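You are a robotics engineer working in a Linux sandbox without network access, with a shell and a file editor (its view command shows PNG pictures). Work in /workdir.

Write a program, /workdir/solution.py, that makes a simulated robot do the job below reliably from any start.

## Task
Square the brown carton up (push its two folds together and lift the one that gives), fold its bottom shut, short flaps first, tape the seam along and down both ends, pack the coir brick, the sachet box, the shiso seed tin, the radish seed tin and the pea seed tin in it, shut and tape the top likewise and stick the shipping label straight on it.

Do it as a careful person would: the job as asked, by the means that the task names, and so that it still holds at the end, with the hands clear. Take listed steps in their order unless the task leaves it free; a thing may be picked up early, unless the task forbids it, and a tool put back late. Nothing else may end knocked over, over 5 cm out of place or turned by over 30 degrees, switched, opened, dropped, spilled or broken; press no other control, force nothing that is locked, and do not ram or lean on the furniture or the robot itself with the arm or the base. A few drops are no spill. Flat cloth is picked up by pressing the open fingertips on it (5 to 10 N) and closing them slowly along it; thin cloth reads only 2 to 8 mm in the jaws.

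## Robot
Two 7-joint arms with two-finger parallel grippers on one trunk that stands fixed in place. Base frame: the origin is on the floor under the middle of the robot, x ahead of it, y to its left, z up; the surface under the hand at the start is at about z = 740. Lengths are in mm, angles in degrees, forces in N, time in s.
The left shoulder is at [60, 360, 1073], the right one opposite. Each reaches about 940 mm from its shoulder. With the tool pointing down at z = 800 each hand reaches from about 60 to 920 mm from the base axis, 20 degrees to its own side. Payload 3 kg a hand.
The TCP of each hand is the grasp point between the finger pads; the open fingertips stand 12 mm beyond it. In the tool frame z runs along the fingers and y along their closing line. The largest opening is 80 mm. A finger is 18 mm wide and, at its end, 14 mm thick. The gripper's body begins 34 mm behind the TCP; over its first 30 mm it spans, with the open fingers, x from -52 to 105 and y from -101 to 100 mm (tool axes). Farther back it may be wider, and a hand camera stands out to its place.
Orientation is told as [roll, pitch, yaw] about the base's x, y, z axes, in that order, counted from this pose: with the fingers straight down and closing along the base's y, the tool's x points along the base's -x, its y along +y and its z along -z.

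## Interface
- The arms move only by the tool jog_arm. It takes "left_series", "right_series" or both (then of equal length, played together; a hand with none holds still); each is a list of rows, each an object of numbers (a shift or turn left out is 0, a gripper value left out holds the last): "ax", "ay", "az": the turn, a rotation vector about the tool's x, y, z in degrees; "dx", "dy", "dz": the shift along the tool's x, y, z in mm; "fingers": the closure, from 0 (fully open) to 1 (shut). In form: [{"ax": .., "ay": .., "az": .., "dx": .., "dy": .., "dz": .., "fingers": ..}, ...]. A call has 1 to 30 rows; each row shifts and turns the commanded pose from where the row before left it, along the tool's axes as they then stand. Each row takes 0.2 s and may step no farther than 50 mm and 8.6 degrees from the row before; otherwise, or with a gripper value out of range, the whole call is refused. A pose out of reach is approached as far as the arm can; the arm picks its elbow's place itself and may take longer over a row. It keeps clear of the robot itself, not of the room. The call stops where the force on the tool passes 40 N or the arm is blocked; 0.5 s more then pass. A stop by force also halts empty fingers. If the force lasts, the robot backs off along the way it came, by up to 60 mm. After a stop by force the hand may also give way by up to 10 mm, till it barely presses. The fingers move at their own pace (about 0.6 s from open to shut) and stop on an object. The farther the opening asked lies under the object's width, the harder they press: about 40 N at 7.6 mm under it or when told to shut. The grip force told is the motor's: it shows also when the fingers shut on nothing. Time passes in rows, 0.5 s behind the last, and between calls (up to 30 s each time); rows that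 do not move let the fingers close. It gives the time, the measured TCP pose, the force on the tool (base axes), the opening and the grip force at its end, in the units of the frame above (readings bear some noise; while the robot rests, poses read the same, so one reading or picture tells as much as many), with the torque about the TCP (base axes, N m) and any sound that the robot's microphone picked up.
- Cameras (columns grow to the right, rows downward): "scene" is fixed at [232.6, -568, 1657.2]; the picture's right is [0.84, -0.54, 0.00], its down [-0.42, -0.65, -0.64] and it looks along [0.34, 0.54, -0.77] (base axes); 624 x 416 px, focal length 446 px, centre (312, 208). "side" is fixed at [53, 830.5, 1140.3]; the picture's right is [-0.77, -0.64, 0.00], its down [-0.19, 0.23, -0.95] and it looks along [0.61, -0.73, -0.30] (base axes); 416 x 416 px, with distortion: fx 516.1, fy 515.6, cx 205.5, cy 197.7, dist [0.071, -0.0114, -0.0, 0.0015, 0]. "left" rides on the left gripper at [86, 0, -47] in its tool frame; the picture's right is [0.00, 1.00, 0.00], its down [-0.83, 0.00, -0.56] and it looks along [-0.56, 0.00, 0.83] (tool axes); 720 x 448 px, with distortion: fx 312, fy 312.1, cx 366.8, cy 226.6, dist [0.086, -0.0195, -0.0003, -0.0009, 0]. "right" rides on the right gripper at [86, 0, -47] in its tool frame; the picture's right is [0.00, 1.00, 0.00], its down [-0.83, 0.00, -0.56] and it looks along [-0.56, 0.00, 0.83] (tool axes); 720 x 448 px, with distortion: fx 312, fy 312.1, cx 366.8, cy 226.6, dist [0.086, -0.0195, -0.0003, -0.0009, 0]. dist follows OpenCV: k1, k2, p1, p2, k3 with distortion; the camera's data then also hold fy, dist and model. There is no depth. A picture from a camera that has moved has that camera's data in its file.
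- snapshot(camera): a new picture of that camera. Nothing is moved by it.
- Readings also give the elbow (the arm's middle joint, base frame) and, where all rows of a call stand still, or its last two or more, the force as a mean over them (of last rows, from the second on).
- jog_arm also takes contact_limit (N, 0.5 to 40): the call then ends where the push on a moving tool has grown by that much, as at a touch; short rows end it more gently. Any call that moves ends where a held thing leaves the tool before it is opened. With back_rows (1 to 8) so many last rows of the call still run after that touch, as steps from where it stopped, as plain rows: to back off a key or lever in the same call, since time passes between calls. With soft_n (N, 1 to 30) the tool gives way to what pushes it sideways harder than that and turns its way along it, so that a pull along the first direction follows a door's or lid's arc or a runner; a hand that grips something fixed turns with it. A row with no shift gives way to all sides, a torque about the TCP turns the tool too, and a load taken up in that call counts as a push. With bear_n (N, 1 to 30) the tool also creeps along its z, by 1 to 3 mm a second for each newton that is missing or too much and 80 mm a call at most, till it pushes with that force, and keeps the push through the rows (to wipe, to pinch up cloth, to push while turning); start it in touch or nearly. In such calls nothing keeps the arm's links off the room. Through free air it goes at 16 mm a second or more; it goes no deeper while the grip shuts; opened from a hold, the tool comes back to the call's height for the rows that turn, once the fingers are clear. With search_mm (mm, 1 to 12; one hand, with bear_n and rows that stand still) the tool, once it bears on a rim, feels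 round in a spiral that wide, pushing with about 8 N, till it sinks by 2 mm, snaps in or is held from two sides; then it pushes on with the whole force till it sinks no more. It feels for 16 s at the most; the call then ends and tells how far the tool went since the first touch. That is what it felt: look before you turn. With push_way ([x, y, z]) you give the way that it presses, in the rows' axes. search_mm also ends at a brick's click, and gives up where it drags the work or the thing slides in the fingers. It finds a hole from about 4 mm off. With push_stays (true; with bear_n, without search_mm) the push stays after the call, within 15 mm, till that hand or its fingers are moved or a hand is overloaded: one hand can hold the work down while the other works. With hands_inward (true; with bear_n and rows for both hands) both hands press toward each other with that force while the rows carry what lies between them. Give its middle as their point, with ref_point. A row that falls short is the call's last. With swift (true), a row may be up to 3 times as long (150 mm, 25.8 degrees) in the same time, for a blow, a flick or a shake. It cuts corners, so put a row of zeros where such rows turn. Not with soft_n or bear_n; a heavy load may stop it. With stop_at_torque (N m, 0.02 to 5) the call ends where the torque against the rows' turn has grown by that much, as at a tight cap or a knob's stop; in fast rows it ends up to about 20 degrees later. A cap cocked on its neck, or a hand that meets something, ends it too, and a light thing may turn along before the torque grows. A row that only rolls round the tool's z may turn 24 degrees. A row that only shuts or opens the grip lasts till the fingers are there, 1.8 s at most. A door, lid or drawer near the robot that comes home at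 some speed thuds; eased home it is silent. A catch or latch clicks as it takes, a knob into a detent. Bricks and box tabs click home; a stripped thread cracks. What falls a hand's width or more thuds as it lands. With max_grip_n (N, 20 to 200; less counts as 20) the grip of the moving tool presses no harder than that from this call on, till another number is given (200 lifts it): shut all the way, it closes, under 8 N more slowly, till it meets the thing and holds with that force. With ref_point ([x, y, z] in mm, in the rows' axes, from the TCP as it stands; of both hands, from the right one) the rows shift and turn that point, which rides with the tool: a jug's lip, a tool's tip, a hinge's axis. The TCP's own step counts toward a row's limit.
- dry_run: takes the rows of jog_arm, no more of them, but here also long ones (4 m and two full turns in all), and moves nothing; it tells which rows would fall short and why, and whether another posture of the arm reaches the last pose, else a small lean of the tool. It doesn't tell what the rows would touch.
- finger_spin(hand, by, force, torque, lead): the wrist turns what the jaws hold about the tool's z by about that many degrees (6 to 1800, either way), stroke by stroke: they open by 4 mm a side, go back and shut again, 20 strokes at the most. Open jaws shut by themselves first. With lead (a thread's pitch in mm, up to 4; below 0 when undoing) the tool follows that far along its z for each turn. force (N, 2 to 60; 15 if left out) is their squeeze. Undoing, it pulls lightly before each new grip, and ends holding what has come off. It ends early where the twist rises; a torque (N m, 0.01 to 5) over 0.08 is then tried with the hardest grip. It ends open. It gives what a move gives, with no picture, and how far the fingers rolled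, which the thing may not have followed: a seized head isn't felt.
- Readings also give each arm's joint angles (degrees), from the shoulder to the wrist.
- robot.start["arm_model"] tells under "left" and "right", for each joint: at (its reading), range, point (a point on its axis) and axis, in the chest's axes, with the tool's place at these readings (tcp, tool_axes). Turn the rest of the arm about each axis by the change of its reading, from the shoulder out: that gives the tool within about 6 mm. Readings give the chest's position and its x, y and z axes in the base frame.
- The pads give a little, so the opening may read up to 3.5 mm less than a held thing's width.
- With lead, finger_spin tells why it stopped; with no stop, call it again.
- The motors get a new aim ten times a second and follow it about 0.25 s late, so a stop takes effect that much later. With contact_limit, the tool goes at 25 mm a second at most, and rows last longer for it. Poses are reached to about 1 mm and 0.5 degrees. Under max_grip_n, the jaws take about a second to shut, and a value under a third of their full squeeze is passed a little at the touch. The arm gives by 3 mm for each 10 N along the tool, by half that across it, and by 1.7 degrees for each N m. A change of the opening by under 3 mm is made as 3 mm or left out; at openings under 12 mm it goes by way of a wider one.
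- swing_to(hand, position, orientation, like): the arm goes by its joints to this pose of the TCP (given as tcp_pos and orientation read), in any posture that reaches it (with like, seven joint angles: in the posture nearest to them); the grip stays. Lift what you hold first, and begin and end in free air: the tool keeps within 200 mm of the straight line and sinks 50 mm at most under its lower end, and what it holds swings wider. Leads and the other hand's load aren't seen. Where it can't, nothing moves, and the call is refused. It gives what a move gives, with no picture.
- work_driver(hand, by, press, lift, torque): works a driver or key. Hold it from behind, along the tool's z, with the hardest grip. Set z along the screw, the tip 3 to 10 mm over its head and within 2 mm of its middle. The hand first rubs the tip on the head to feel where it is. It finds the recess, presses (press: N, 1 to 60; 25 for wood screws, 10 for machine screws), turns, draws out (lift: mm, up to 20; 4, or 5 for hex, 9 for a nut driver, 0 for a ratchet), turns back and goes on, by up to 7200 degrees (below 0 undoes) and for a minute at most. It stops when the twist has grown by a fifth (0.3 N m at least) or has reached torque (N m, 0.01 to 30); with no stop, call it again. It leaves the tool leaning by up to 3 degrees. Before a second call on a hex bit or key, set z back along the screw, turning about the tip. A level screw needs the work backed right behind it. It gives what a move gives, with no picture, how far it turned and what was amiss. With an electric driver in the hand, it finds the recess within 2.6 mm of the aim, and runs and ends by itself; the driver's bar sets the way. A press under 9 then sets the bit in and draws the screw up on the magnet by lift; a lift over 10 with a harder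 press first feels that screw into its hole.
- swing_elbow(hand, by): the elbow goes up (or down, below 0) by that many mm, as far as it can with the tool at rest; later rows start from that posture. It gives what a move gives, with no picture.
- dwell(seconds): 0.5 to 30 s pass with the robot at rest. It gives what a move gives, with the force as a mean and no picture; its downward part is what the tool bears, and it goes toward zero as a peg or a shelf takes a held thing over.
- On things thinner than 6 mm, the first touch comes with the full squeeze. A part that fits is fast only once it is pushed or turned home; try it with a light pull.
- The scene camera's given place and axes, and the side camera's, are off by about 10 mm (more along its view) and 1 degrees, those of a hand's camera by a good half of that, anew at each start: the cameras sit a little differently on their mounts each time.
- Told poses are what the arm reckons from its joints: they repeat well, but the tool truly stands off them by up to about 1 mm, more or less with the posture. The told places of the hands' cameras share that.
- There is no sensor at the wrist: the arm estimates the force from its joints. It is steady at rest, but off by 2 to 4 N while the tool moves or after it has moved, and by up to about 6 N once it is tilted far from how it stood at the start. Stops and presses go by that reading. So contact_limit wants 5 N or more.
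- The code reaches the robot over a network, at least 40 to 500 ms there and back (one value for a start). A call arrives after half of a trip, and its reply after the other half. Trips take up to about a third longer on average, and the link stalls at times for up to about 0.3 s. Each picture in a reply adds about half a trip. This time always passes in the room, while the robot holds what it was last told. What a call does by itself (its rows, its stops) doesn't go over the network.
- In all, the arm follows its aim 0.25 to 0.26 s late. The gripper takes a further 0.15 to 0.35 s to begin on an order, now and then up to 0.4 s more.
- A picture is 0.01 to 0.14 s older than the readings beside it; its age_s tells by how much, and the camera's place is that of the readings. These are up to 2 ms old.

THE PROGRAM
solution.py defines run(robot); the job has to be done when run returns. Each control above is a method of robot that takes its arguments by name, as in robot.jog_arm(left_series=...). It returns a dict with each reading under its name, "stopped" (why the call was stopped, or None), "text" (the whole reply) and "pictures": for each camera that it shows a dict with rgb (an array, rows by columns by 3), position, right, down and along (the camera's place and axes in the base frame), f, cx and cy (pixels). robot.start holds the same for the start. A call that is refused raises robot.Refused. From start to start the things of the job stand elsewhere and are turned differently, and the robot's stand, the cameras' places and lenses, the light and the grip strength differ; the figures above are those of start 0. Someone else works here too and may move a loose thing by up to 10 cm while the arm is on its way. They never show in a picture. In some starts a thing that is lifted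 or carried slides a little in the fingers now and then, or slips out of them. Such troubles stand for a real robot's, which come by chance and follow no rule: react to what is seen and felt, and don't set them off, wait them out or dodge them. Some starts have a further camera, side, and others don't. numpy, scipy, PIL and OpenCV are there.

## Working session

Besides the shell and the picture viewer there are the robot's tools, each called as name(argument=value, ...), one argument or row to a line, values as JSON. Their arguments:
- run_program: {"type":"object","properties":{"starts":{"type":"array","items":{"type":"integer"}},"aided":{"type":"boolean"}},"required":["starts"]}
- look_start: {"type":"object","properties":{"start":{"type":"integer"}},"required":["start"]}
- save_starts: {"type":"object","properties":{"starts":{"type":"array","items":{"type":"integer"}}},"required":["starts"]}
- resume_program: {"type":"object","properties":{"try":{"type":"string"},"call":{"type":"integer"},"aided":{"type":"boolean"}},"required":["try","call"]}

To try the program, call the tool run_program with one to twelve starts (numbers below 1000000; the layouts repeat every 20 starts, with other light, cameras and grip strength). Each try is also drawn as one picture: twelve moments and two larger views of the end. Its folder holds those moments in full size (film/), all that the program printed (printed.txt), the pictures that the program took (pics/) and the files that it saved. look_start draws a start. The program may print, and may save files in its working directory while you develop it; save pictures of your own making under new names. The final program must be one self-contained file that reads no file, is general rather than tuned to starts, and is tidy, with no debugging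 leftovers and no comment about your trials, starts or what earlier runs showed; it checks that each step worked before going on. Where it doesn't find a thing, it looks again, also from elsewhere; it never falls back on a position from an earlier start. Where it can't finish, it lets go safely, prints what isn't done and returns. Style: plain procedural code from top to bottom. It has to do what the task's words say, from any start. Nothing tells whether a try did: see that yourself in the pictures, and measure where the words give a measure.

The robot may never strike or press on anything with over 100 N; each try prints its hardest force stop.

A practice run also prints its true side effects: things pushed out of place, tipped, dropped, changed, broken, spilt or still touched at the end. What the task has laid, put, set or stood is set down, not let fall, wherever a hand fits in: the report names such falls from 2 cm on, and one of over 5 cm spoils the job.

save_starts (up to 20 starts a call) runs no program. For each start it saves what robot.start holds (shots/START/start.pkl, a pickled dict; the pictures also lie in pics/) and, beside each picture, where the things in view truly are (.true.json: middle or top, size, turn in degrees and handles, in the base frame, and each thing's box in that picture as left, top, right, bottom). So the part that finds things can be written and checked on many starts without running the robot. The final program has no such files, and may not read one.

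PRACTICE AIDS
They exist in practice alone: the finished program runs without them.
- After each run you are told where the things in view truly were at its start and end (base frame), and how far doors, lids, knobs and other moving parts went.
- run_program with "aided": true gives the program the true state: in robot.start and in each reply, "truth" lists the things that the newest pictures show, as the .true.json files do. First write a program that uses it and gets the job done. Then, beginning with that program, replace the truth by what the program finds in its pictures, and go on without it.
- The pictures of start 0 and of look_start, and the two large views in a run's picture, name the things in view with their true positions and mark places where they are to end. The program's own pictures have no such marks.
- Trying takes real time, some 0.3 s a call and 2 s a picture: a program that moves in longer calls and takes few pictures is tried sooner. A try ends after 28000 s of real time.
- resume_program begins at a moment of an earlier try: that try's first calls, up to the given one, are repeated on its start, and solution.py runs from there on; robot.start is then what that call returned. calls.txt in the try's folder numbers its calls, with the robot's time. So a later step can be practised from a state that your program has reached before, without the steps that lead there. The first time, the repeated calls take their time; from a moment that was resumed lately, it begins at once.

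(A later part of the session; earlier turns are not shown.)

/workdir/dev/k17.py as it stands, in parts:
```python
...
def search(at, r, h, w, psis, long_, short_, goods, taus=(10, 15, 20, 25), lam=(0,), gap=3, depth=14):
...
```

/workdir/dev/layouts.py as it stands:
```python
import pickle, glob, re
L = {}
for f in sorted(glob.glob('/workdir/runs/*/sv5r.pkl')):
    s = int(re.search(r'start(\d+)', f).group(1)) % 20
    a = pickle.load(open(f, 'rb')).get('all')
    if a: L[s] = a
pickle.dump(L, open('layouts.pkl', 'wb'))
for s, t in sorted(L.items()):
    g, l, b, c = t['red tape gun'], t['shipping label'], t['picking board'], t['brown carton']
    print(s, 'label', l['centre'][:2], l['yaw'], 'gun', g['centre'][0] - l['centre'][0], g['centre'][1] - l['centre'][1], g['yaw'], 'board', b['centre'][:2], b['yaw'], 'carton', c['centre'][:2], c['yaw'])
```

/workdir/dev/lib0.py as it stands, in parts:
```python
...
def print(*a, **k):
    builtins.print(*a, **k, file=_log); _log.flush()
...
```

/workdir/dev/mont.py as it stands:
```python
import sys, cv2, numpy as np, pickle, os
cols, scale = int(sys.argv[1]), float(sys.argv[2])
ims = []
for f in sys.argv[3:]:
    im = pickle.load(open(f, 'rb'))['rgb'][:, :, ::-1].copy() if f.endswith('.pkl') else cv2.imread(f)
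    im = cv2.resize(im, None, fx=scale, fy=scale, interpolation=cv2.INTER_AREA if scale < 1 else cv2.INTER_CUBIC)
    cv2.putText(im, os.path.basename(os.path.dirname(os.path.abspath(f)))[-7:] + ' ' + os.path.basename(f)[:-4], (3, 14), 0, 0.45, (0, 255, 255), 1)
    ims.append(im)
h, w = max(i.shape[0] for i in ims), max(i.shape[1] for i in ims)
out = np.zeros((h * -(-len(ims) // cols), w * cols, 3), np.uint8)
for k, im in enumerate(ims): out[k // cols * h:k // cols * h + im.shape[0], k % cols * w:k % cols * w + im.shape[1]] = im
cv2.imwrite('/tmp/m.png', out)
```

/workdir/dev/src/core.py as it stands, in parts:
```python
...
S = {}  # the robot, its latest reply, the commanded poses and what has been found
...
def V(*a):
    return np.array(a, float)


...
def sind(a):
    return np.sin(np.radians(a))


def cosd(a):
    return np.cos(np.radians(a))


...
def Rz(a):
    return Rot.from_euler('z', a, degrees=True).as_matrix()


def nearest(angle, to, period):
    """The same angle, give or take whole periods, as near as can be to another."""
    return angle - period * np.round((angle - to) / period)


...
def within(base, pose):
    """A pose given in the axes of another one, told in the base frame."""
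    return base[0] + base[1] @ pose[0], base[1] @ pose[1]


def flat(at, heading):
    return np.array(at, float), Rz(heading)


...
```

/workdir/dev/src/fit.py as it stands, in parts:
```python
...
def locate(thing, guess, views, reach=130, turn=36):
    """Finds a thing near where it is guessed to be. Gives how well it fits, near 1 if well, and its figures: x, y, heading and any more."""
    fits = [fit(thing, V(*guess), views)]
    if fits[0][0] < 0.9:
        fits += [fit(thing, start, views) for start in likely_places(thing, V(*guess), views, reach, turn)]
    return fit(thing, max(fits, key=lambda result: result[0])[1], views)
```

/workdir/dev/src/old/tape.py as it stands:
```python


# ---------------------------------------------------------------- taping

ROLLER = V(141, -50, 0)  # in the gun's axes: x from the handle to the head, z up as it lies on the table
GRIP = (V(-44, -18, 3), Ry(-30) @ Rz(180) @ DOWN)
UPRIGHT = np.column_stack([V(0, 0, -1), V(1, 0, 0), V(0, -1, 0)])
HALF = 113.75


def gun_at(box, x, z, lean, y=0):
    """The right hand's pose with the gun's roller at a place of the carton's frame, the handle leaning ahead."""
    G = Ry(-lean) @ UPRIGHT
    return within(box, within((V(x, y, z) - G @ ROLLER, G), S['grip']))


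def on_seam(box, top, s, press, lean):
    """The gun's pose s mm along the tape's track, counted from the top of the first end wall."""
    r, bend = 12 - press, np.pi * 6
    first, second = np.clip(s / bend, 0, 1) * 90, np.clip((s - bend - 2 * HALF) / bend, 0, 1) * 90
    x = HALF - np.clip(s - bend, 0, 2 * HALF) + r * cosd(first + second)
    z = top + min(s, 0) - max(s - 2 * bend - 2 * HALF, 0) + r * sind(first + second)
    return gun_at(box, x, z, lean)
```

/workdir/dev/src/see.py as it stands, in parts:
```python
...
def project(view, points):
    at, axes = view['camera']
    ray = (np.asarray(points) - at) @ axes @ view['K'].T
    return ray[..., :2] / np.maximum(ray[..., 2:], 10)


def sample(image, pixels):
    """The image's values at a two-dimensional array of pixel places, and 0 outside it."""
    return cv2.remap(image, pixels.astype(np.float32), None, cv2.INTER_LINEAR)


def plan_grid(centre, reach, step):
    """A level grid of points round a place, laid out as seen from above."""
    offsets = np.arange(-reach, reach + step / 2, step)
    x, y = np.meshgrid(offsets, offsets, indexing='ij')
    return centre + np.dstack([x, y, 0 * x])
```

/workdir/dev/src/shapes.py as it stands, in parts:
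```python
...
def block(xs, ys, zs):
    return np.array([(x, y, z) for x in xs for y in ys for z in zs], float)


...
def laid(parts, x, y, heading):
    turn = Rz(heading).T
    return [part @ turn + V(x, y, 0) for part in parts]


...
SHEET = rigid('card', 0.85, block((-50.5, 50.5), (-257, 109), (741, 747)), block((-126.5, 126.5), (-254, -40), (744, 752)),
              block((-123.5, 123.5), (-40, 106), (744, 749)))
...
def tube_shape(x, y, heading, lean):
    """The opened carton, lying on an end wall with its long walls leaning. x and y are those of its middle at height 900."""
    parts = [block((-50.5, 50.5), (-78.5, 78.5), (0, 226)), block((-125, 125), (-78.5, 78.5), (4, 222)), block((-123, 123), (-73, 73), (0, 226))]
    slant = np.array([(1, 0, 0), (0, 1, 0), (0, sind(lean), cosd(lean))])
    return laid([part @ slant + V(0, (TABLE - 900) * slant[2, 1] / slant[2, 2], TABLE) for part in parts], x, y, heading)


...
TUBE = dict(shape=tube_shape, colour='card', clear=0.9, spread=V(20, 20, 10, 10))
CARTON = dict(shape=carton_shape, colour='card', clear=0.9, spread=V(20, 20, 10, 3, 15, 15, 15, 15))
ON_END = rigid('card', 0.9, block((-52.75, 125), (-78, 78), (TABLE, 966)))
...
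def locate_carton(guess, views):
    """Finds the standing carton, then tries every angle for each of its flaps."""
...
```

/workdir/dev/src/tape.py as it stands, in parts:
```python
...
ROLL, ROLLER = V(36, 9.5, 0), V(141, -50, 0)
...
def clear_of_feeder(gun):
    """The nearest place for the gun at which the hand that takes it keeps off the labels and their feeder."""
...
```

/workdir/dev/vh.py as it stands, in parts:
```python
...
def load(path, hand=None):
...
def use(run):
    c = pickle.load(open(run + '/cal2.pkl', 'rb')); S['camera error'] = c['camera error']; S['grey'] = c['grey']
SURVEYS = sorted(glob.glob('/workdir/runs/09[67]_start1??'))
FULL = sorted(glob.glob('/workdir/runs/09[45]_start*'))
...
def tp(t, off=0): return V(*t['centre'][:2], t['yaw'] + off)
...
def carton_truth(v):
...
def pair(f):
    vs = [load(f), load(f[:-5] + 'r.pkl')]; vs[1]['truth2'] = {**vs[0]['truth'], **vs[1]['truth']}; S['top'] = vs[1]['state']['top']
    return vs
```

View /tmp/m.png

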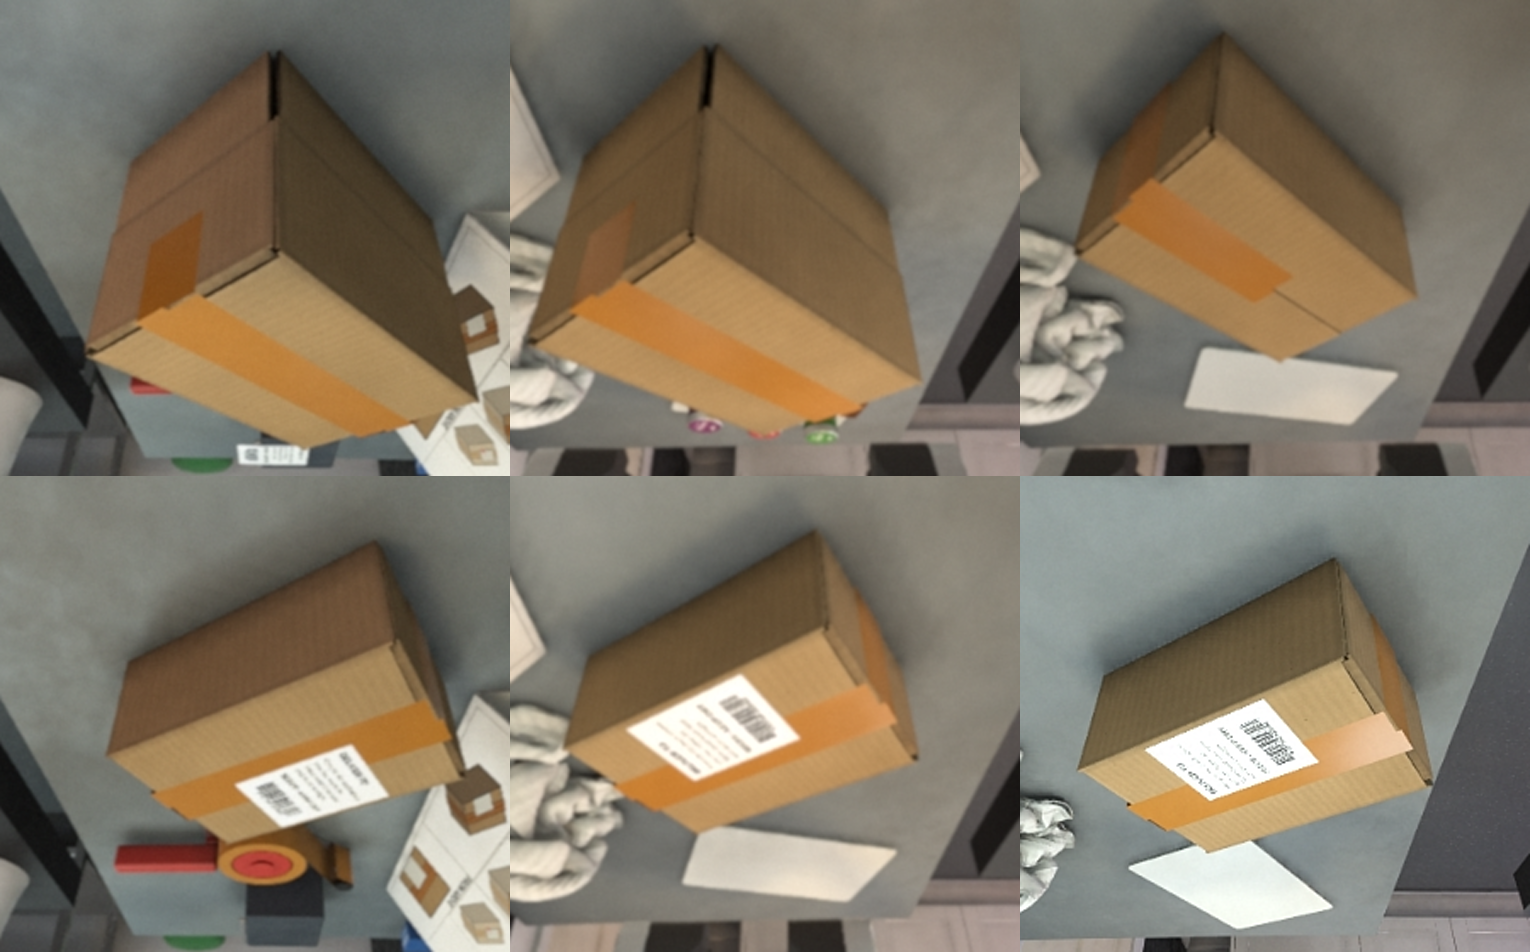

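```bash
cd /workdir/dev; python3 layouts.py; cat > b1.py <<'E'
exec(open('/workdir/dev/vh.py').read())
exec(open('/workdir/dev/src/tape.py').read())
L = pickle.load(open('/workdir/dev/layouts.pkl','rb'))
def poly(parts): return [cv2.convexHull(p[:, :2].astype(np.float32)) for p in parts]
def gap(A, B):
    return min(min(-cv2.pointPolygonTest(b, tuple(map(float, p[0])), True) for a in A for b in B for p in a), min(-cv2.pointPolygonTest(a, tuple(map(float, p[0])), True) for a in A for b in B for p in b))
for s, t in sorted(L.items()):
    S['label'] = V(*t['shipping label']['centre']); g = t['red tape gun']; gun = flat(V(*g['centre'][:2], 769), g['yaw']); gun = clear_of_feeder(gun) or gun
    y = within(gun, flat(ROLL, 0))[0][1] + 347; b = t['picking board']; B = poly(BOARD['shape'](*b['centre'][:2], b['yaw']))
    Lx = S['label'][0]; x0 = np.clip(550, Lx - 100, Lx + 15)
    out = []
    for x in [x0] + list(np.linspace(max(Lx - 110, 425), min(Lx + 15, 620), 5)):
        F = poly(laid([block((-40, 40), (110, 140), (0,))], x, y, 0)); H = poly(SHEET['shape'](x, y, 0))
        out.append('%d: %3d %3d' % (x, gap(F, B), gap(H, B)))
    print(s, 'y %d' % y, 'was', np.round(t['brown carton']['centre'][:2]), b['size'], ' | '.join(out))
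E
python3 b1.py; grep -n "left the tool" /workdir/runs/095_start30/log.txt | head
```

```text
0 label [639.0, -457.0] -101.0 gun -65.0 170.0 9.0 board [626.0, 369.0] 32.0 carton [589.0, 55.0] -93.0
1 label [512.0, -456.0] -99.0 gun 32.0 176.0 10.0 board [534.0, 398.0] -81.0 carton [456.0, 78.0] -90.0
2 label [523.0, -452.0] -92.0 gun -23.0 162.0 13.0 board [528.0, 362.0] -156.0 carton [405.0, 29.0] -69.0
3 label [662.0, -518.0] -82.0 gun -11.0 187.0 13.0 board [574.0, 328.0] 179.0 carton [587.0, 50.0] -88.0
4 label [533.0, -408.0] -92.0 gun -65.0 164.0 12.0 board [455.0, 423.0] 174.0 carton [483.0, 106.0] -70.0
5 label [483.0, -409.0] -91.0 gun 15.0 173.0 11.0 board [502.0, 421.0] 74.0 carton [425.0, 116.0] -59.0
6 label [648.0, -407.0] -95.0 gun -18.0 171.0 8.0 board [641.0, 431.0] 7.0 carton [610.0, 135.0] -86.0
7 label [472.0, -400.0] -90.0 gun -17.0 150.0 10.0 board [465.0, 443.0] 73.0 carton [410.0, 105.0] -90.0
8 label [622.0, -500.0] -90.0 gun -17.0 150.0 10.0 board [557.0, 309.0] -90.0 carton [560.0, 5.0] -90.0
9 label [522.0, -550.0] -90.0 gun -17.0 150.0 10.0 board [512.0, 302.0] 22.0 carton [460.0, -45.0] -90.0
10 label [700.0, -362.0] -85.0 gun -80.0 208.0 10.0 board [609.0, 489.0] 100.0 carton [648.0, 204.0] -78.0
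11 label [660.0, -506.0] -94.0 gun -53.0 183.0 13.0 board [645.0, 306.0] 95.0 carton [582.0, 53.0] -95.0
12 label [622.0, -550.0] -90.0 gun -31.0 164.0 9.0 board [635.0, 309.0] -39.0 carton [537.0, -23.0] -80.0
13 label [487.0, -461.0] -95.0 gun -32.0 161.0 10.0 board [471.0, 361.0] 31.0 carton [401.0, 47.0] -98.0
14 label [672.0, -456.0] -99.0 gun -74.0 167.0 10.0 board [625.0, 401.0] 29.0 carton [580.0, 84.0] -65.0
15 label [621.0, -471.0] -79.0 gun -71.0 191.0 13.0 board [616.0, 399.0] -171.0 carton [503.0, 77.0] -94.0
16 label [622.0, -400.0] -90.0 gun -17.0 150.0 10.0 board [595.0, 406.0] 41.0 carton [560.0, 105.0] -90.0
17 label [551.0, -453.0] -94.0 gun -61.0 166.0 9.0 board [466.0, 354.0] -169.0 carton [409.0, 48.0] -70.0
18 label [621.0, -508.0] -85.0 gun -20.0 181.0 9.0 board [659.0, 334.0] 161.0 carton [545.0, 11.0] -68.0
19 label [572.0, -450.0] -90.0 gun -44.0 166.0 14.0 board [574.0, 374.0] 41.0 carton [481.0, 60.0] -89.0
0 y 75 was [589.  55.] [190.0, 280.0, 6.0] 550:  17  18 | 529:  34  18 | 551:  15  18 | 574:  -3  15 | 597: -14  15 | 620: -14  15
1 y 93 was [456.  78.] [190.0, 280.0, 6.0] 527:  59  82 | 425:  48  79 | 450:  48  79 | 476:  51  80 | 501:  55  82 | 527:  59  82
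2 y 85 was [405.  29.] [190.0, 280.0, 6.0] 538: -12   0 | 425:  18   3 | 453:  -7   0 | 481: -18   0 | 509:  -6   0 | 538: -12   0
3 y 39 was [587.  50.] [190.0, 280.0, 6.0] 562:   8  39 | 552:   8  39 | 569:   8  39 | 586:   8  38 | 603:   7  38 | 620:   7  38
4 y 119 was [483. 106.] [190.0, 280.0, 6.0] 548:  14  45 | 425:  21  48 | 455:  18  47 | 486:  14  45 | 517:  14  45 | 548:  14  45
5 y 141 was [425. 116.] [190.0, 280.0, 6.0] 498:  29  43 | 425:  49  59 | 443:  44  54 | 461:  39  49 | 479:  34  44 | 498:  29  43
6 y 128 was [610. 135.] [190.0, 280.0, 6.0] 550:  12  43 | 538:  12  43 | 558:  12  43 | 579:  12  43 | 599:  12  43 | 620:  14  43
7 y 123 was [410. 105.] [190.0, 280.0, 6.0] 487:  58  81 | 425:  76  84 | 440:  71  81 | 456:  67  81 | 471:  62  81 | 487:  58  81
8 y 23 was [560.   5.] [190.0, 280.0, 6.0] 550:  50  81 | 512:  50  81 | 539:  50  81 | 566:  50  81 | 593:  50  81 | 620:  50  81
9 y -26 was [460. -45.] [190.0, 280.0, 6.0] 537:  28  54 | 425:  25  53 | 453:  22  53 | 481:  22  53 | 509:  22  53 | 537:  28  54
10 y 208 was [648. 204.] [190.0, 280.0, 6.0] 600:  34  56 | 590:  33  56 | 597:  34  56 | 605:  35  56 | 612:  36  56 | 620:  38  57
11 y 41 was [582.  53.] [190.0, 280.0, 6.0] 560:  18  48 | 550:  17  48 | 567:  18  48 | 585:  20  50 | 602:  21  51 | 620:  23  51
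12 y -21 was [537. -23.] [190.0, 280.0, 6.0] 550:  36  55 | 512:  60  55 | 539:  43  55 | 566:  26  52 | 593:  21  52 | 620:  21  52
13 y 68 was [401.  47.] [190.0, 280.0, 6.0] 502:  -8  14 | 425: -11  14 | 444: -13  14 | 463: -13  14 | 482: -13  14 | 502:  -8  14
14 y 73 was [580.  84.] [190.0, 280.0, 6.0] 572:  18  49 | 562:  20  49 | 576:  18  49 | 591:  18  49 | 605:  18  49 | 620:  18  49
15 y 84 was [503.  77.] [190.0, 280.0, 6.0] 550:  21  52 | 511:  21  52 | 538:  21  52 | 565:  21  52 | 592:  22  52 | 620:  26  55
16 y 123 was [560. 105.] [190.0, 280.0, 6.0] 550:   2   8 | 512:  30   8 | 539:  10   8 | 566:  -9   5 | 593:  -7   5 | 620:  -4   5
17 y 75 was [409.  48.] [190.0, 280.0, 6.0] 550:   4  22 | 441:  -4  14 | 472: -10  17 | 503:  -4  17 | 534:   1  19 | 566:   7  25
18 y 35 was [545.  11.] [190.0, 280.0, 6.0] 550:  32  37 | 511:  45  50 | 538:  36  41 | 565:  27  32 | 592:  18  29 | 620:   9  29
19 y 83 was [481.  60.] [190.0, 280.0, 6.0] 550:  -8  13 | 462:  57  18 | 493:  34  16 | 524:  10  16 | 555: -12  13 | 587: -12  13
254:   #516 t=848 ['heard: thud', 'stopped in row 13 (left hand): the held thing left the tool; the commanded pose is now the measured one']
263:<run_path>.Trouble: stopped in row 13 (left hand): the held thing left the tool; the commanded pose is now the measured one
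265:TROUBLE stopped in row 13 (left hand): the held thing left the tool; the commanded pose is now the measured one
```

```bash
cd /workdir/dev; cat > b2.py <<'E'
exec(open('/workdir/dev/vh.py').read())
run = SURVEYS[2]; use(run)
v = load(run + '/gun' + glob.glob(run + '/gun*.pkl')[0].split('gun')[-1]); g = v['all']['red tape gun']; print(g)
ims = []
for z in (794, 745):
    G = plan_grid(V(0, 0, z), 170, 0.5) @ Rz(g['yaw']).T + V(*g['centre'][:2], 0)
    im = np.clip(sample(v['rgb'], project(v, G)) / S['grey']['right'] * 110, 0, 255).astype(np.uint8)[:, :, ::-1].copy()
    for r in (38, 47, 55): cv2.circle(im, (int((170 + 9.6) * 2), int((170 + 36.4) * 2)), r * 2, (0, 255, 0), 1)
    ims.append(im)
cv2.imwrite('/tmp/m.png', np.hstack(ims))
E
python3 b2.py; cd ..; python3 dev/mont.py 1 1 runs/095_start30/stop_left.pkl; cp /tmp/m.png /tmp/m2.png; python3 dev/b2.py > /dev/null
```

```text
{'name': 'red tape gun', 'centre': [500.0, -290.0, 769.0], 'size': [307.0, 125.0, 58.0], 'yaw': 13.0, 'tilt': 0, 'foot_top_z': [740.0, 798.0], 'handles': [[412.0, -327.0, 769.0]]}
```

View /tmp/m.png

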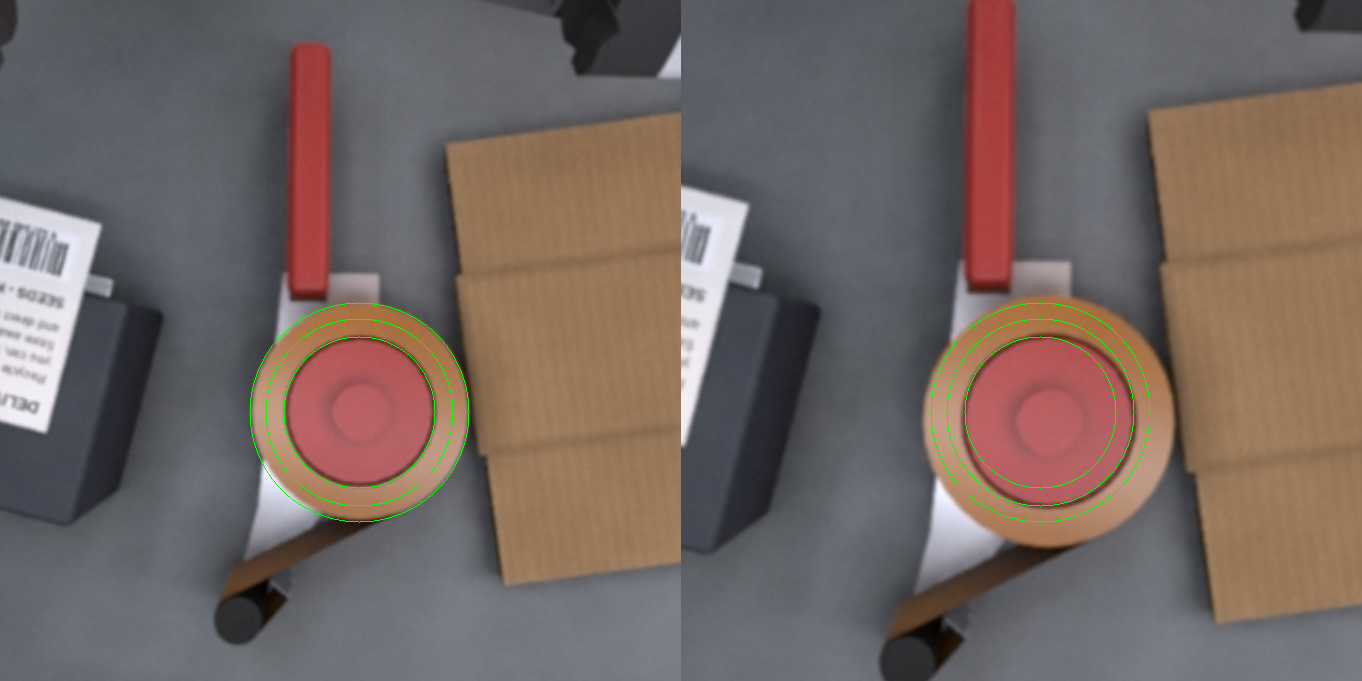

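View /tmp/m2.png

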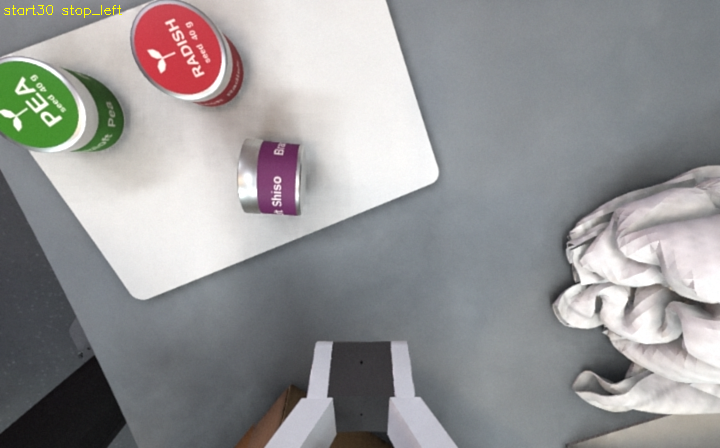

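```bash
cd /workdir/dev; cat > b1.py <<'E'
exec(open('/workdir/dev/vh.py').read())
exec(open('/workdir/dev/src/tape.py').read())
L = pickle.load(open('/workdir/dev/layouts.pkl','rb'))
def off_board(board, pts):
    return (abs((pts - board[0]) @ board[1])[..., :2] - V(95, 140)).max(-1).min()
for s, t in sorted(L.items()):
    S['label'] = V(*t['shipping label']['centre']); g = t['red tape gun']; gun = flat(V(*g['centre'][:2], 769), g['yaw']); gun = clear_of_feeder(gun) or gun
    y = within(gun, flat(ROLL, 0))[0][1] + 347; b = t['picking board']; B = flat(V(*b['centre']), b['yaw'])
    Lx = S['label'][0]; x0 = np.clip(550, Lx - 100, Lx + 15)
    xs = np.arange(max(Lx - 110, 425), min(Lx + 15, 620) + 1, 4); out = []
    for half in (24, 30):
        F = np.vstack([block(sg * np.linspace(half, half + 14, 4), (135,), (0,)) for sg in (1, -1)] + [block(np.arange(-125, 126, 5), (110,), (0,))])
        c = np.array([off_board(B, F + V(x, y, 0)) for x in xs]); k = np.argmax(np.minimum(c, 12) - 0.02 * abs(xs - x0))
        out.append('x %d c %.0f' % (xs[k], c[k]))
    print(s, 'x0', x0, out)
E
python3 b1.py
```

```text
0 x0 550.0 ['x 549 c 12', 'x 549 c 12']
1 x0 527.0 ['x 525 c 65', 'x 525 c 64']
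2 x0 538.0 ['x 441 c 1', 'x 441 c 1']
3 x0 562.0 ['x 560 c 14', 'x 560 c 13']
4 x0 548.0 ['x 545 c 20', 'x 545 c 21']
5 x0 498.0 ['x 497 c 35', 'x 497 c 34']
6 x0 550.0 ['x 550 c 18', 'x 550 c 19']
7 x0 487.0 ['x 485 c 63', 'x 485 c 62']
8 x0 550.0 ['x 548 c 55', 'x 548 c 55']
9 x0 537.0 ['x 537 c 34', 'x 537 c 32']
10 x0 600.0 ['x 598 c 40', 'x 598 c 39']
11 x0 560.0 ['x 558 c 23', 'x 558 c 23']
12 x0 550.0 ['x 548 c 38', 'x 548 c 38']
13 x0 502.0 ['x 469 c 7', 'x 473 c 10']
14 x0 572.0 ['x 570 c 18', 'x 570 c 18']
15 x0 550.0 ['x 551 c 24', 'x 551 c 27']
16 x0 550.0 ['x 552 c 4', 'x 532 c 4']
17 x0 550.0 ['x 561 c 12', 'x 565 c 12']
18 x0 550.0 ['x 551 c 33', 'x 551 c 33']
19 x0 550.0 ['x 462 c 13', 'x 462 c 13']
```

```bash
cd /workdir/dev; sed -i 's/^ON_END = .*/ON_END = rigid('"'card'"', 0.9, block((-89.5, 89.5), (-78, 78), (TABLE, 966)))/; s/shape=tube_shape, colour=.card., clear=0.9/shape=tube_shape, colour='"'card'"', clear=0.75/; s/block((-125, 125), (-78.5, 78.5), (4, 222))/block((-126.5, 126.5), (-78.5, 78.5), (4, 222))/' src/shapes.py; cat > h1.py <<'E'
exec(open('/workdir/dev/vh.py').read())
import re
from multiprocessing import Pool
def num(f): return int(re.search(r'(\d+)[lr]?\.pkl', f).group(1))
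def job(run):
    use(run); out = []; rng = np.random.default_rng(0); last = None
    fs = sorted(glob.glob(run + '/box*l.pkl') + glob.glob(run + '/sheet*l.pkl') + glob.glob(run + '/tube*l.pkl') + glob.glob(run + '/end*l.pkl') + glob.glob(run + '/peek*l.pkl'), key=num)
    for i, f in enumerate(fs):
        b = os.path.basename(f); vs = pair(f); c = vs[1]['all']['brown carton']; st = vs[1]['state']
        if not b.startswith('peek'):
            if i + 1 == len(fs) or 'peek' not in fs[i + 1]: continue
            if b.startswith('box'): last = CARTON, locate_carton(np.nan_to_num(carton_truth(vs[1]), nan=88), vs)[1]
            if b.startswith('sheet'): last = SHEET, locate(SHEET, V(*c['centre'][:2], nearest(c['yaw'] + 90, 0, 180)), vs)[1]
            if b.startswith('tube'): last = TUBE, locate(TUBE, V(*st['centre'][:2], 0, 10), vs)[1]
            if b.startswith('end'):
                q, p = locate(ON_END, V(st['centre'][0] - 46, st['centre'][1] + 20, 0), vs); last = ON_END, p; out.append('end %.2f %s' % (q, p - V(*st['centre'][:2], 0)))
            continue
        th, g = last; q, p = fit(th, g, vs); r = []
        for d in (15, 40, 90):
            a = rng.uniform(0, 360); g2 = g.copy(); g2[:2] += d * V(cosd(a), sind(a)); q2, p2 = fit(th, g2, vs); r.append('%.2f/%.0f' % (q2, np.linalg.norm(p2[:2] - g2[:2])))
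        out.append('%s q %.2f d %s  %s' % (b[5:-5], q, (p - g)[:3], ' '.join(r)))
    return run[-11:], out
with Pool(2) as p:
    for r, out in p.map(job, [r for r in FULL if '095' in r and r[-2:] in ('27', '34')]): print(r); print('\n'.join(out))
E
python3 h1.py
```

```text
095_start27
drag041 q 0.79 d [ 0.1 -3.3 -0. ]  0.79/13 0.75/39 0.16/26
sheet056 q 0.97 d [ 0.1 -0.6 -0. ]  0.97/15 0.97/39 0.09/47
carry080 q 0.25 d [1.5 0.7 0.2]  0.25/17 0.25/41 0.08/42
swivel106 q 0.83 d [0.5 0.9 0. ]  0.82/15 0.77/38 0.28/44
flaps129 q 0.66 d [0.8 0.4 0.3]  0.68/13 0.24/24 0.05/22
flaps146 q 0.72 d [ 0.2  0.6 -0.2]  0.72/14 0.71/40 0.05/10
flaps164 q 0.56 d [ 0.2 -0.3  0. ]  0.56/15 0.26/15 0.06/4
swivel277 q 0.71 d [ 1.3 -1.5  0.2]  0.71/15 0.71/40 0.09/16
swivel301 q 0.79 d [-0.2 -0.6 -0.1]  0.79/14 0.30/13 0.12/50
swivel387 q 0.67 d [ 0.8 -1.5  0.4]  0.67/14 0.67/39 0.11/40
carry403 q 0.00 d [0. 0. 0.]  0.00/0 0.00/0 0.00/0
end 0.82 [-37.6  19.5   1.9]
carry422 q 0.30 d [-1.  -2.1  0.4]  0.30/13 0.30/39 0.30/91
swivel449 q 0.89 d [0.3 0.  1.5]  0.94/15 0.67/33 0.25/69
flaps472 q 0.81 d [0.8 0.2 0.4]  0.70/15 0.81/41 0.10/15
flaps491 q 0.81 d [-0.6  0.5 -0.2]  0.81/14 0.81/39 0.27/30
flaps613 q 0.25 d [ 0.4 -0.1 -0.2]  0.25/15 0.12/26 0.08/4
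flaps628 q 0.79 d [-0.1  0.2 -0.4]  0.75/15 0.78/40 0.08/15
flaps648 q 0.55 d [0.  0.4 0.3]  0.55/15 0.22/7 0.00/4
swivel739 q 0.76 d [ 0.6 -0.7  0.1]  0.76/16 0.76/40 0.43/48
swivel760 q 0.75 d [ 0.2  0.3 -0.1]  0.74/16 0.72/40 0.03/10
swivel782 q 0.72 d [ 0.1 -1.2  0.3]  0.72/16 0.73/41 0.05/31
swivel872 q 0.76 d [-0.3  0.6  0.5]  0.76/15 0.51/18 0.06/17
095_start34
drag033 q 0.84 d [ 0.1 -1.6  0.1]  0.84/14 0.83/42 0.21/31
sheet048 q 0.87 d [-0.6  0.8  0.1]  0.87/16 0.87/41 0.08/17
carry070 q 0.25 d [2.8 4.1 0.5]  0.25/20 0.25/44 0.08/38
swivel090 q 0.73 d [0.2 0.6 0.3]  0.57/31 0.33/14 0.53/72
flaps111 q 0.82 d [-0.2  1.  -0.1]  0.81/16 0.78/40 0.13/21
flaps126 q 0.68 d [-0.6  0.8  0.2]  0.68/15 0.68/41 0.06/21
flaps142 q 0.56 d [-0.9  0.7 -0.1]  0.41/14 0.53/38 0.07/10
swivel223 q 0.79 d [-0.1  0.7 -0. ]  0.79/15 0.79/41 0.03/2
swivel242 q 0.90 d [-0.1  1.2 -0. ]  0.90/16 0.33/8 0.27/69
swivel260 q 0.80 d [-0.3  0.7  0.1]  0.80/15 0.81/41 0.03/9
swivel340 q 0.82 d [-0.1  0.1  0.1]  0.82/15 0.52/9 0.08/40
swivel356 q 0.83 d [-0.3  0.6 -0. ]  0.83/16 0.60/26 0.04/15
carry372 q 0.00 d [0. 0. 0.]  0.00/1 0.10/19 0.01/5
end 0.84 [-36.7  19.7   1. ]
carry390 q 0.27 d [ 1.9  3.5 -5.2]  0.28/14 0.27/43 0.30/88
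swivel409 q 0.79 d [ 0.   0.4 -0.8]  0.84/15 0.84/40 0.18/6
flaps436 q 0.97 d [-0.4  0.6 -0.1]  0.83/16 0.97/39 0.07/3
flaps451 q 0.82 d [-0.7  0.4 -0.5]  0.82/15 0.81/40 0.08/46
flaps566 q 0.23 d [-1.1  1.1  0.4]  0.23/14 0.23/42 0.02/10
flaps581 q 0.74 d [-0.4 -0.4 -0.1]  0.74/15 0.76/40 0.06/16
flaps597 q 0.43 d [-0.3  0.8  0.3]  0.42/16 0.07/11 0.00/1
swivel614 q 0.86 d [-0.5  0.2  0. ]  0.86/14 0.79/40 0.14/12
swivel700 q 0.89 d [-0.3  0.1  0.2]  0.89/15 0.58/22 0.02/5
swivel718 q 0.88 d [-0.2  0.2 -0.2]  0.88/15 0.84/39 0.16/1
swivel737 q 0.81 d [-1.4 -0.1 -0.2]  0.80/16 0.80/39 0.38/46
swivel820 q 0.86 d [-0.4 -0.1 -0. ]  0.86/15 0.59/25 0.06/17
```

```bash
cd /workdir/dev; cat > h2.py <<'E'
exec(open('/workdir/dev/vh.py').read())
rng = np.random.default_rng(0)
for run in [r for r in FULL if '095' in r and r[-2:] in ('27', '30', '34')]:
    use(run)
    for f, n in zip(sorted(glob.glob(run + '/good*.pkl')), LOOKS):
        v = load(f); g = tp(v['all'][n]); q, p = locate(LOOKS[n], g + V(3, -3, 3), [v]); print(f[-20:], n, round(q, 2), p - g)
    for f in sorted(glob.glob(run + '/gunnear*.pkl')):
        v = load(f); g = tp(v['all']['red tape gun']); q, p = locate(GUN, g + V(3, -3, 2), [v]); print(f[-20:], round(q, 2), p - g)
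    for f in sorted(glob.glob(run + '/lab_above*.pkl')):
        v = load(f); g = tp(v['all']['shipping label'], 90); q, p = locate(LABEL, g + V(3, -3, 2), [v]); print(f[-20:], round(q, 2), p - g)
E
python3 h2.py
```

```text
_start27/good508.pkl coir brick 1.0 [-0.9 -0.6  0.1]
_start27/good527.pkl sachet box 1.05 [-0.8 -1.1  0.3]
_start27/good546.pkl shiso seed tin 1.02 [-0.5 -1.1  1. ]
_start27/good568.pkl radish seed tin 1.11 [-0.4 -0.7  2.6]
_start27/good587.pkl pea seed tin 1.11 [-0.8 -0.2  3.6]
art27/gunnear215.pkl 0.82 [-1.3 -1.   0.2]
art27/gunnear331.pkl 1.03 [-1.2 -0.2 -0.3]
art27/gunnear679.pkl 1.02 [-0.4 -0.4  0.4]
art27/gunnear813.pkl 1.02 [-1.1  0.2 -0. ]
t27/lab_above894.pkl 1.02 [-0.9  0.5  0.1]
_start30/good472.pkl coir brick 1.0 [0.3 0.  0. ]
_start30/good491.pkl sachet box 1.05 [-0.1 -0.1  0.1]
_start30/good510.pkl shiso seed tin 0.99 [-0.4 -0.8  0.5]
art30/gunnear188.pkl 1.01 [-0.2 -0.7  0.5]
art30/gunnear304.pkl 1.01 [-0.1 -0.2 -0. ]
_start34/good466.pkl coir brick 0.98 [-1.   1.3  0.1]
_start34/good485.pkl sachet box 0.91 [0.  1.1 0.3]
_start34/good504.pkl shiso seed tin 0.97 [-0.3  1.2  2.7]
_start34/good523.pkl radish seed tin 1.11 [ 0.6 -0.1  1.5]
_start34/good542.pkl pea seed tin 1.11 [0.4 0.1 2.1]
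art34/gunnear172.pkl 1.01 [0.6 0.2 0. ]
art34/gunnear288.pkl 1.01 [ 0.6  0.3 -0.2]
art34/gunnear643.pkl 1.04 [ 0.2 -0.1  0. ]
art34/gunnear766.pkl 1.0 [ 0.3 -0.2  0.2]
t34/lab_above842.pkl 1.05 [-0.4 -0.6  0.4]
```

```bash
cd /workdir/dev; cat > h3.py <<'E'
exec(open('/workdir/dev/vh.py').read())
def contrast(box, views, line):
    best = []
    for view in views:
        across = V(-44, -34, -17, -8, 8, 17, 34, 44)
        pts = box[0] + (line[:, None] + across[:, None] * V(0, 1, 0)) @ box[1].T
        rgb = np.log(np.maximum(sample(cv2.GaussianBlur(view['rgb'], (0, 0), 0.8), project(view, pts)), 1))
        hue = rgb[..., 0] - rgb[..., 2], rgb[..., 0] - rgb[..., 1]
        best.append([np.column_stack([h[:, 2:4].mean(1) - h[:, :2].mean(1), h[:, 4:6].mean(1) - h[:, 6:].mean(1)]) for h in hue])
    return np.array(best)
for run in [r for r in FULL if '095' in r and r[-2:] in ('27', '30', '34')]:
    use(run)
    for f in sorted(glob.glob(run + '/box*l.pkl')):
        vs = pair(f); g = carton_truth(vs[1])
        if abs(g[2] + 50) > 10 or np.nanmin(np.r_[g[4:], 90]) < 40: continue
        q, p = locate_carton(np.nan_to_num(g, nan=88), vs); box = flat(V(*p[:2], 0), p[2]); top = S['top']
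        a = contrast(box, vs, np.array([(x, 0, top) for x in range(0, 101, 10)])); b = contrast(box, vs[1:], np.array([(114, 0, top - d) for d in range(10, 41, 10)]))
        m = lambda a: '%4d..%3d' % (100 * a.min(), 100 * a.max())
        print(f[-17:-4], g[4:6], 'top rb', m(a[0, 0]), m(a[1, 0]), 'rg', m(a[0, 1]), m(a[1, 1]), 'wall rb', m(b[0, 0]), 'rg', m(b[0, 1]))
E
python3 h3.py
```

```text
art27/box177l [46.7 46.3] top rb    0..  2   -1.. 19 rg    0..  1    0..  7 wall rb   -1..  1 rg    0..  0
art27/box272l [90.3 90.3] top rb   45.. 59   37.. 65 rg   16.. 20   14.. 20 wall rb    6.. 13 rg    7.. 10
art27/box312l [90.2 90.3] top rb   -2.. 57   -1.. 62 rg   -1.. 18    0.. 18 wall rb   -1..  0 rg    0..  0
art27/box382l [90.3 90.3] top rb   46.. 59   32.. 64 rg   16.. 21   14.. 20 wall rb   10.. 18 rg    9.. 11
art27/box732l [90.3 90.3] top rb   60.. 76   31.. 63 rg   20.. 24   14.. 21 wall rb   19.. 30 rg   11.. 14
art27/box771l [90.3 90.2] top rb   -1.. 62   -2.. 68 rg    0.. 20    0.. 20 wall rb   -2..  2 rg   -1..  1
art27/box793l [90.3 90.2] top rb   -1.. 63   -1.. 58 rg    0.. 20    0.. 19 wall rb    0..  4 rg    0..  1
art27/box864l [90.3 90.3] top rb   59.. 74   33.. 62 rg   19.. 24   15.. 21 wall rb   19.. 32 rg   12.. 15
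art30/box156l [48.2 42.2] top rb    0.. 12   -2.. 10 rg    0..  4   -1..  5 wall rb   -1..  0 rg    0..  0
art30/box172l [47.9 42.2] top rb    0..  2   -4..  9 rg    0..  0   -1..  5 wall rb   -1..  0 rg    0..  0
art30/box239l [90.3 90.3] top rb   46.. 61   20.. 65 rg   17.. 20   11.. 21 wall rb   22.. 33 rg   13.. 15
art30/box273l [90.2 90.3] top rb   -2.. 29   -1.. 63 rg    0.. 13    0.. 20 wall rb   -1..  0 rg    0..  0
art30/box290l [90.2 90.2] top rb   -1.. 63   -1.. 70 rg    0.. 19    0.. 21 wall rb   -1..  0 rg    0..  0
art30/box353l [90.3 90.3] top rb   48.. 61   24.. 68 rg   16.. 20   12.. 21 wall rb   24.. 34 rg   13.. 15
art34/box154l [48.8 48.1] top rb    0..  2   -4.. 13 rg    0..  0    0..  6 wall rb   -1..  0 rg    0..  0
art34/box218l [90.3 90.3] top rb   50.. 58   14.. 60 rg   17.. 18    9.. 19 wall rb   30.. 40 rg   14.. 17
art34/box253l [90.2 90.3] top rb   -1.. 57   -1.. 58 rg    0.. 17    0.. 18 wall rb   -1..  0 rg    0..  0
art34/box271l [90.1 90.2] top rb   -2.. 58   -2.. 62 rg   -1.. 16    0.. 19 wall rb   -1..  0 rg    0..  0
art34/box335l [90.3 90.3] top rb   42.. 57   20.. 61 rg    8.. 16   11.. 19 wall rb   31.. 39 rg   15.. 17
art34/box693l [90.3 90.3] top rb   47.. 67    2.. 58 rg   11.. 20    7.. 18 wall rb   29.. 38 rg   14.. 16
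art34/box729l [90.3 90.2] top rb   -3.. 32   -2.. 62 rg   -2..  7    0.. 18 wall rb   -1..  1 rg    0..  1
art34/box748l [90.3 90.1] top rb   -1.. 65   -3.. 60 rg    0.. 18    0.. 18 wall rb   -1..  1 rg   -1..  0
art34/box813l [90.3 90.3] top rb   55.. 69    6.. 59 rg   16.. 21    8.. 18 wall rb   26.. 35 rg   13.. 15
```

```bash
cd /workdir; python3 dev/mont.py 3 0.7 runs/095_start27/lab_{up902,over907,look912,pressed958}.pkl runs/095_start27/{held514,in522,held552,in560,in601}.pkl; grep "^above\|^up\|^over\|^look\|^pressed 9\|^pinned" runs/095_start{27,34}/log.txt | cut -c1-250; grep "width\|^touch\|let go\|^packed" runs/095_start27/log.txt | cut -c1-150 | tail -32
```

```text
runs/095_start27/log.txt:above 895 {'centre': [472.0, -400.0, 815.0], 'yaw': -90.0, 'tilt': 0, 'foot_top_z': [814.0, 816.0]} w 79.9 FR [0.1 2.4 1. ] FL [-0.3  1.1  0. ]
runs/095_start27/log.txt:up 903 {'centre': [468.0, -399.0, 932.0], 'yaw': -90.0, 'tilt': 54, 'foot_top_z': [893.0, 972.0]} w 0.4 FR [ 0.6  1.8 -0.2] FL [-0.3 -0.2 -1. ]
runs/095_start27/log.txt:over 908 {'centre': [536.0, 27.0, 970.0], 'yaw': -60.0, 'tilt': 53, 'foot_top_z': [931.0, 1009.0]} w 0.4 FR [0.5 3.6 1.6] FL [-1.1 -0.5  0.5]
runs/095_start27/log.txt:look 913 {'centre': [525.0, 20.0, 868.0], 'yaw': -59.0, 'tilt': 26, 'foot_top_z': [845.0, 891.0]} w 0.4 FR [0.2 1.5 1.5] FL [-0.6 -0.1 -1.5]
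runs/095_start27/log.txt:pinned [-2.7  0.7  7.3]
runs/095_start27/log.txt:pressed 959 {'centre': [518.0, 15.0, 845.0], 'yaw': -59.0, 'tilt': 0, 'foot_top_z': [845.0, 845.0]} w 14.4 FR [0.4 0.2 1.3] FL [-0.7  0.3 -1. ]
runs/095_start34/log.txt:above 843 {'centre': [672.0, -456.0, 815.0], 'yaw': -99.0, 'tilt': 0, 'foot_top_z': [814.0, 816.0]} w 79.8 FR [-1.  -1.8 -1.9] FL [-0.8 -0.8 -0.4]
runs/095_start34/log.txt:up 851 {'centre': [668.0, -456.0, 932.0], 'yaw': -99.0, 'tilt': 52, 'foot_top_z': [893.0, 970.0]} w 0.3 FR [ 0.5 -1.9 -0.9] FL [-0.9 -0.1 -0.1]
runs/095_start34/log.txt:over 855 {'centre': [610.0, -36.0, 969.0], 'yaw': -59.0, 'tilt': 53, 'foot_top_z': [930.0, 1009.0]} w 0.3 FR [ 0.1 -1.5 -2.6] FL [-0.4 -0.9  0.5]
runs/095_start34/log.txt:look 863 {'centre': [599.0, -43.0, 868.0], 'yaw': -59.0, 'tilt': 26, 'foot_top_z': [845.0, 891.0]} w 0.3 FR [-1.9 -0.1 -3.7] FL [-0.8  1.2  0.2]
runs/095_start34/log.txt:pinned [-2.  -0.4  4.2]
runs/095_start34/log.txt:pressed 909 {'centre': [592.0, -47.0, 845.0], 'yaw': -60.0, 'tilt': 0, 'foot_top_z': [845.0, 845.0]} w 14.4 FR [-2.5  0.3 -2.8] FL [ 0.4 -0.3 -1. ]
let go #68 t=109 c=[485.0, 161.0, 848.0] yaw -90.0 tilt 72 [72.4]  | FL[ 1.4  0.4 -0.6] FR[1.1 0.9 1.9]
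coir brick width 51.5 38.3 [-0.7 -0.1  0.2]
touch False [-1.3 -0.4  0.1]
let go (array([ 28.9,  26.1, 763. ]), 6, 129.0)
packed coir brick [ 28.9  26.1 763. ] 6 129.0
sachet box width 46.2 37.6 [ 0.2 -0.4  0.2]
touch False [-1.7 -0.5  0.7]
let go (array([-25.7,  34.5, 761. ]), 7, 130.0)
packed coir brick [ 31.7  26.4 763. ] 6 129.0
packed sachet box [-25.7  34.5 761. ] 7 130.0
shiso seed tin width 52.2 38.2 [-0.3 -0.8 -0.1]
touch False [-1.1 -1.8  0.7]
let go (array([-21.2, -46.7, 766. ]), 6, 6.0)
packed coir brick [ 31.9  25.  763. ] 6 130.0
packed sachet box [-26.2  32.3 761. ] 7 131.0
packed shiso seed tin [-21.2 -46.7 766. ] 6 6.0
radish seed tin width 52.4 38.5 [-0.5  0.4 -0.6]
touch True [-0.8  0.8 -1.6]
let go (array([  1.3,  43.1, 798. ]), 5, 75.0)
packed coir brick [ 31.9  25.  763. ] 6 130.0
packed sachet box [-26.2  32.3 761. ] 7 131.0
packed shiso seed tin [-21.2 -46.7 766. ] 6 6.0
packed radish seed tin [  1.3  43.1 798. ] 5 75.0
pea seed tin width 52.1 38.5 [-1.3 -0.2 -0.8]
touch True [-0.4 -0.6  1.4]
let go (array([  1. , -14.4, 803. ]), 10, 85.0)
packed coir brick [ 31.9  25.  763. ] 6 130.0
packed sachet box [-26.2  32.3 761. ] 7 131.0
packed shiso seed tin [-21.2 -46.7 766. ] 6 7.0
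packed radish seed tin [  1.3  43.1 798. ] 5 75.0
packed pea seed tin [  1.  -14.4 803. ] 10 85.0
```

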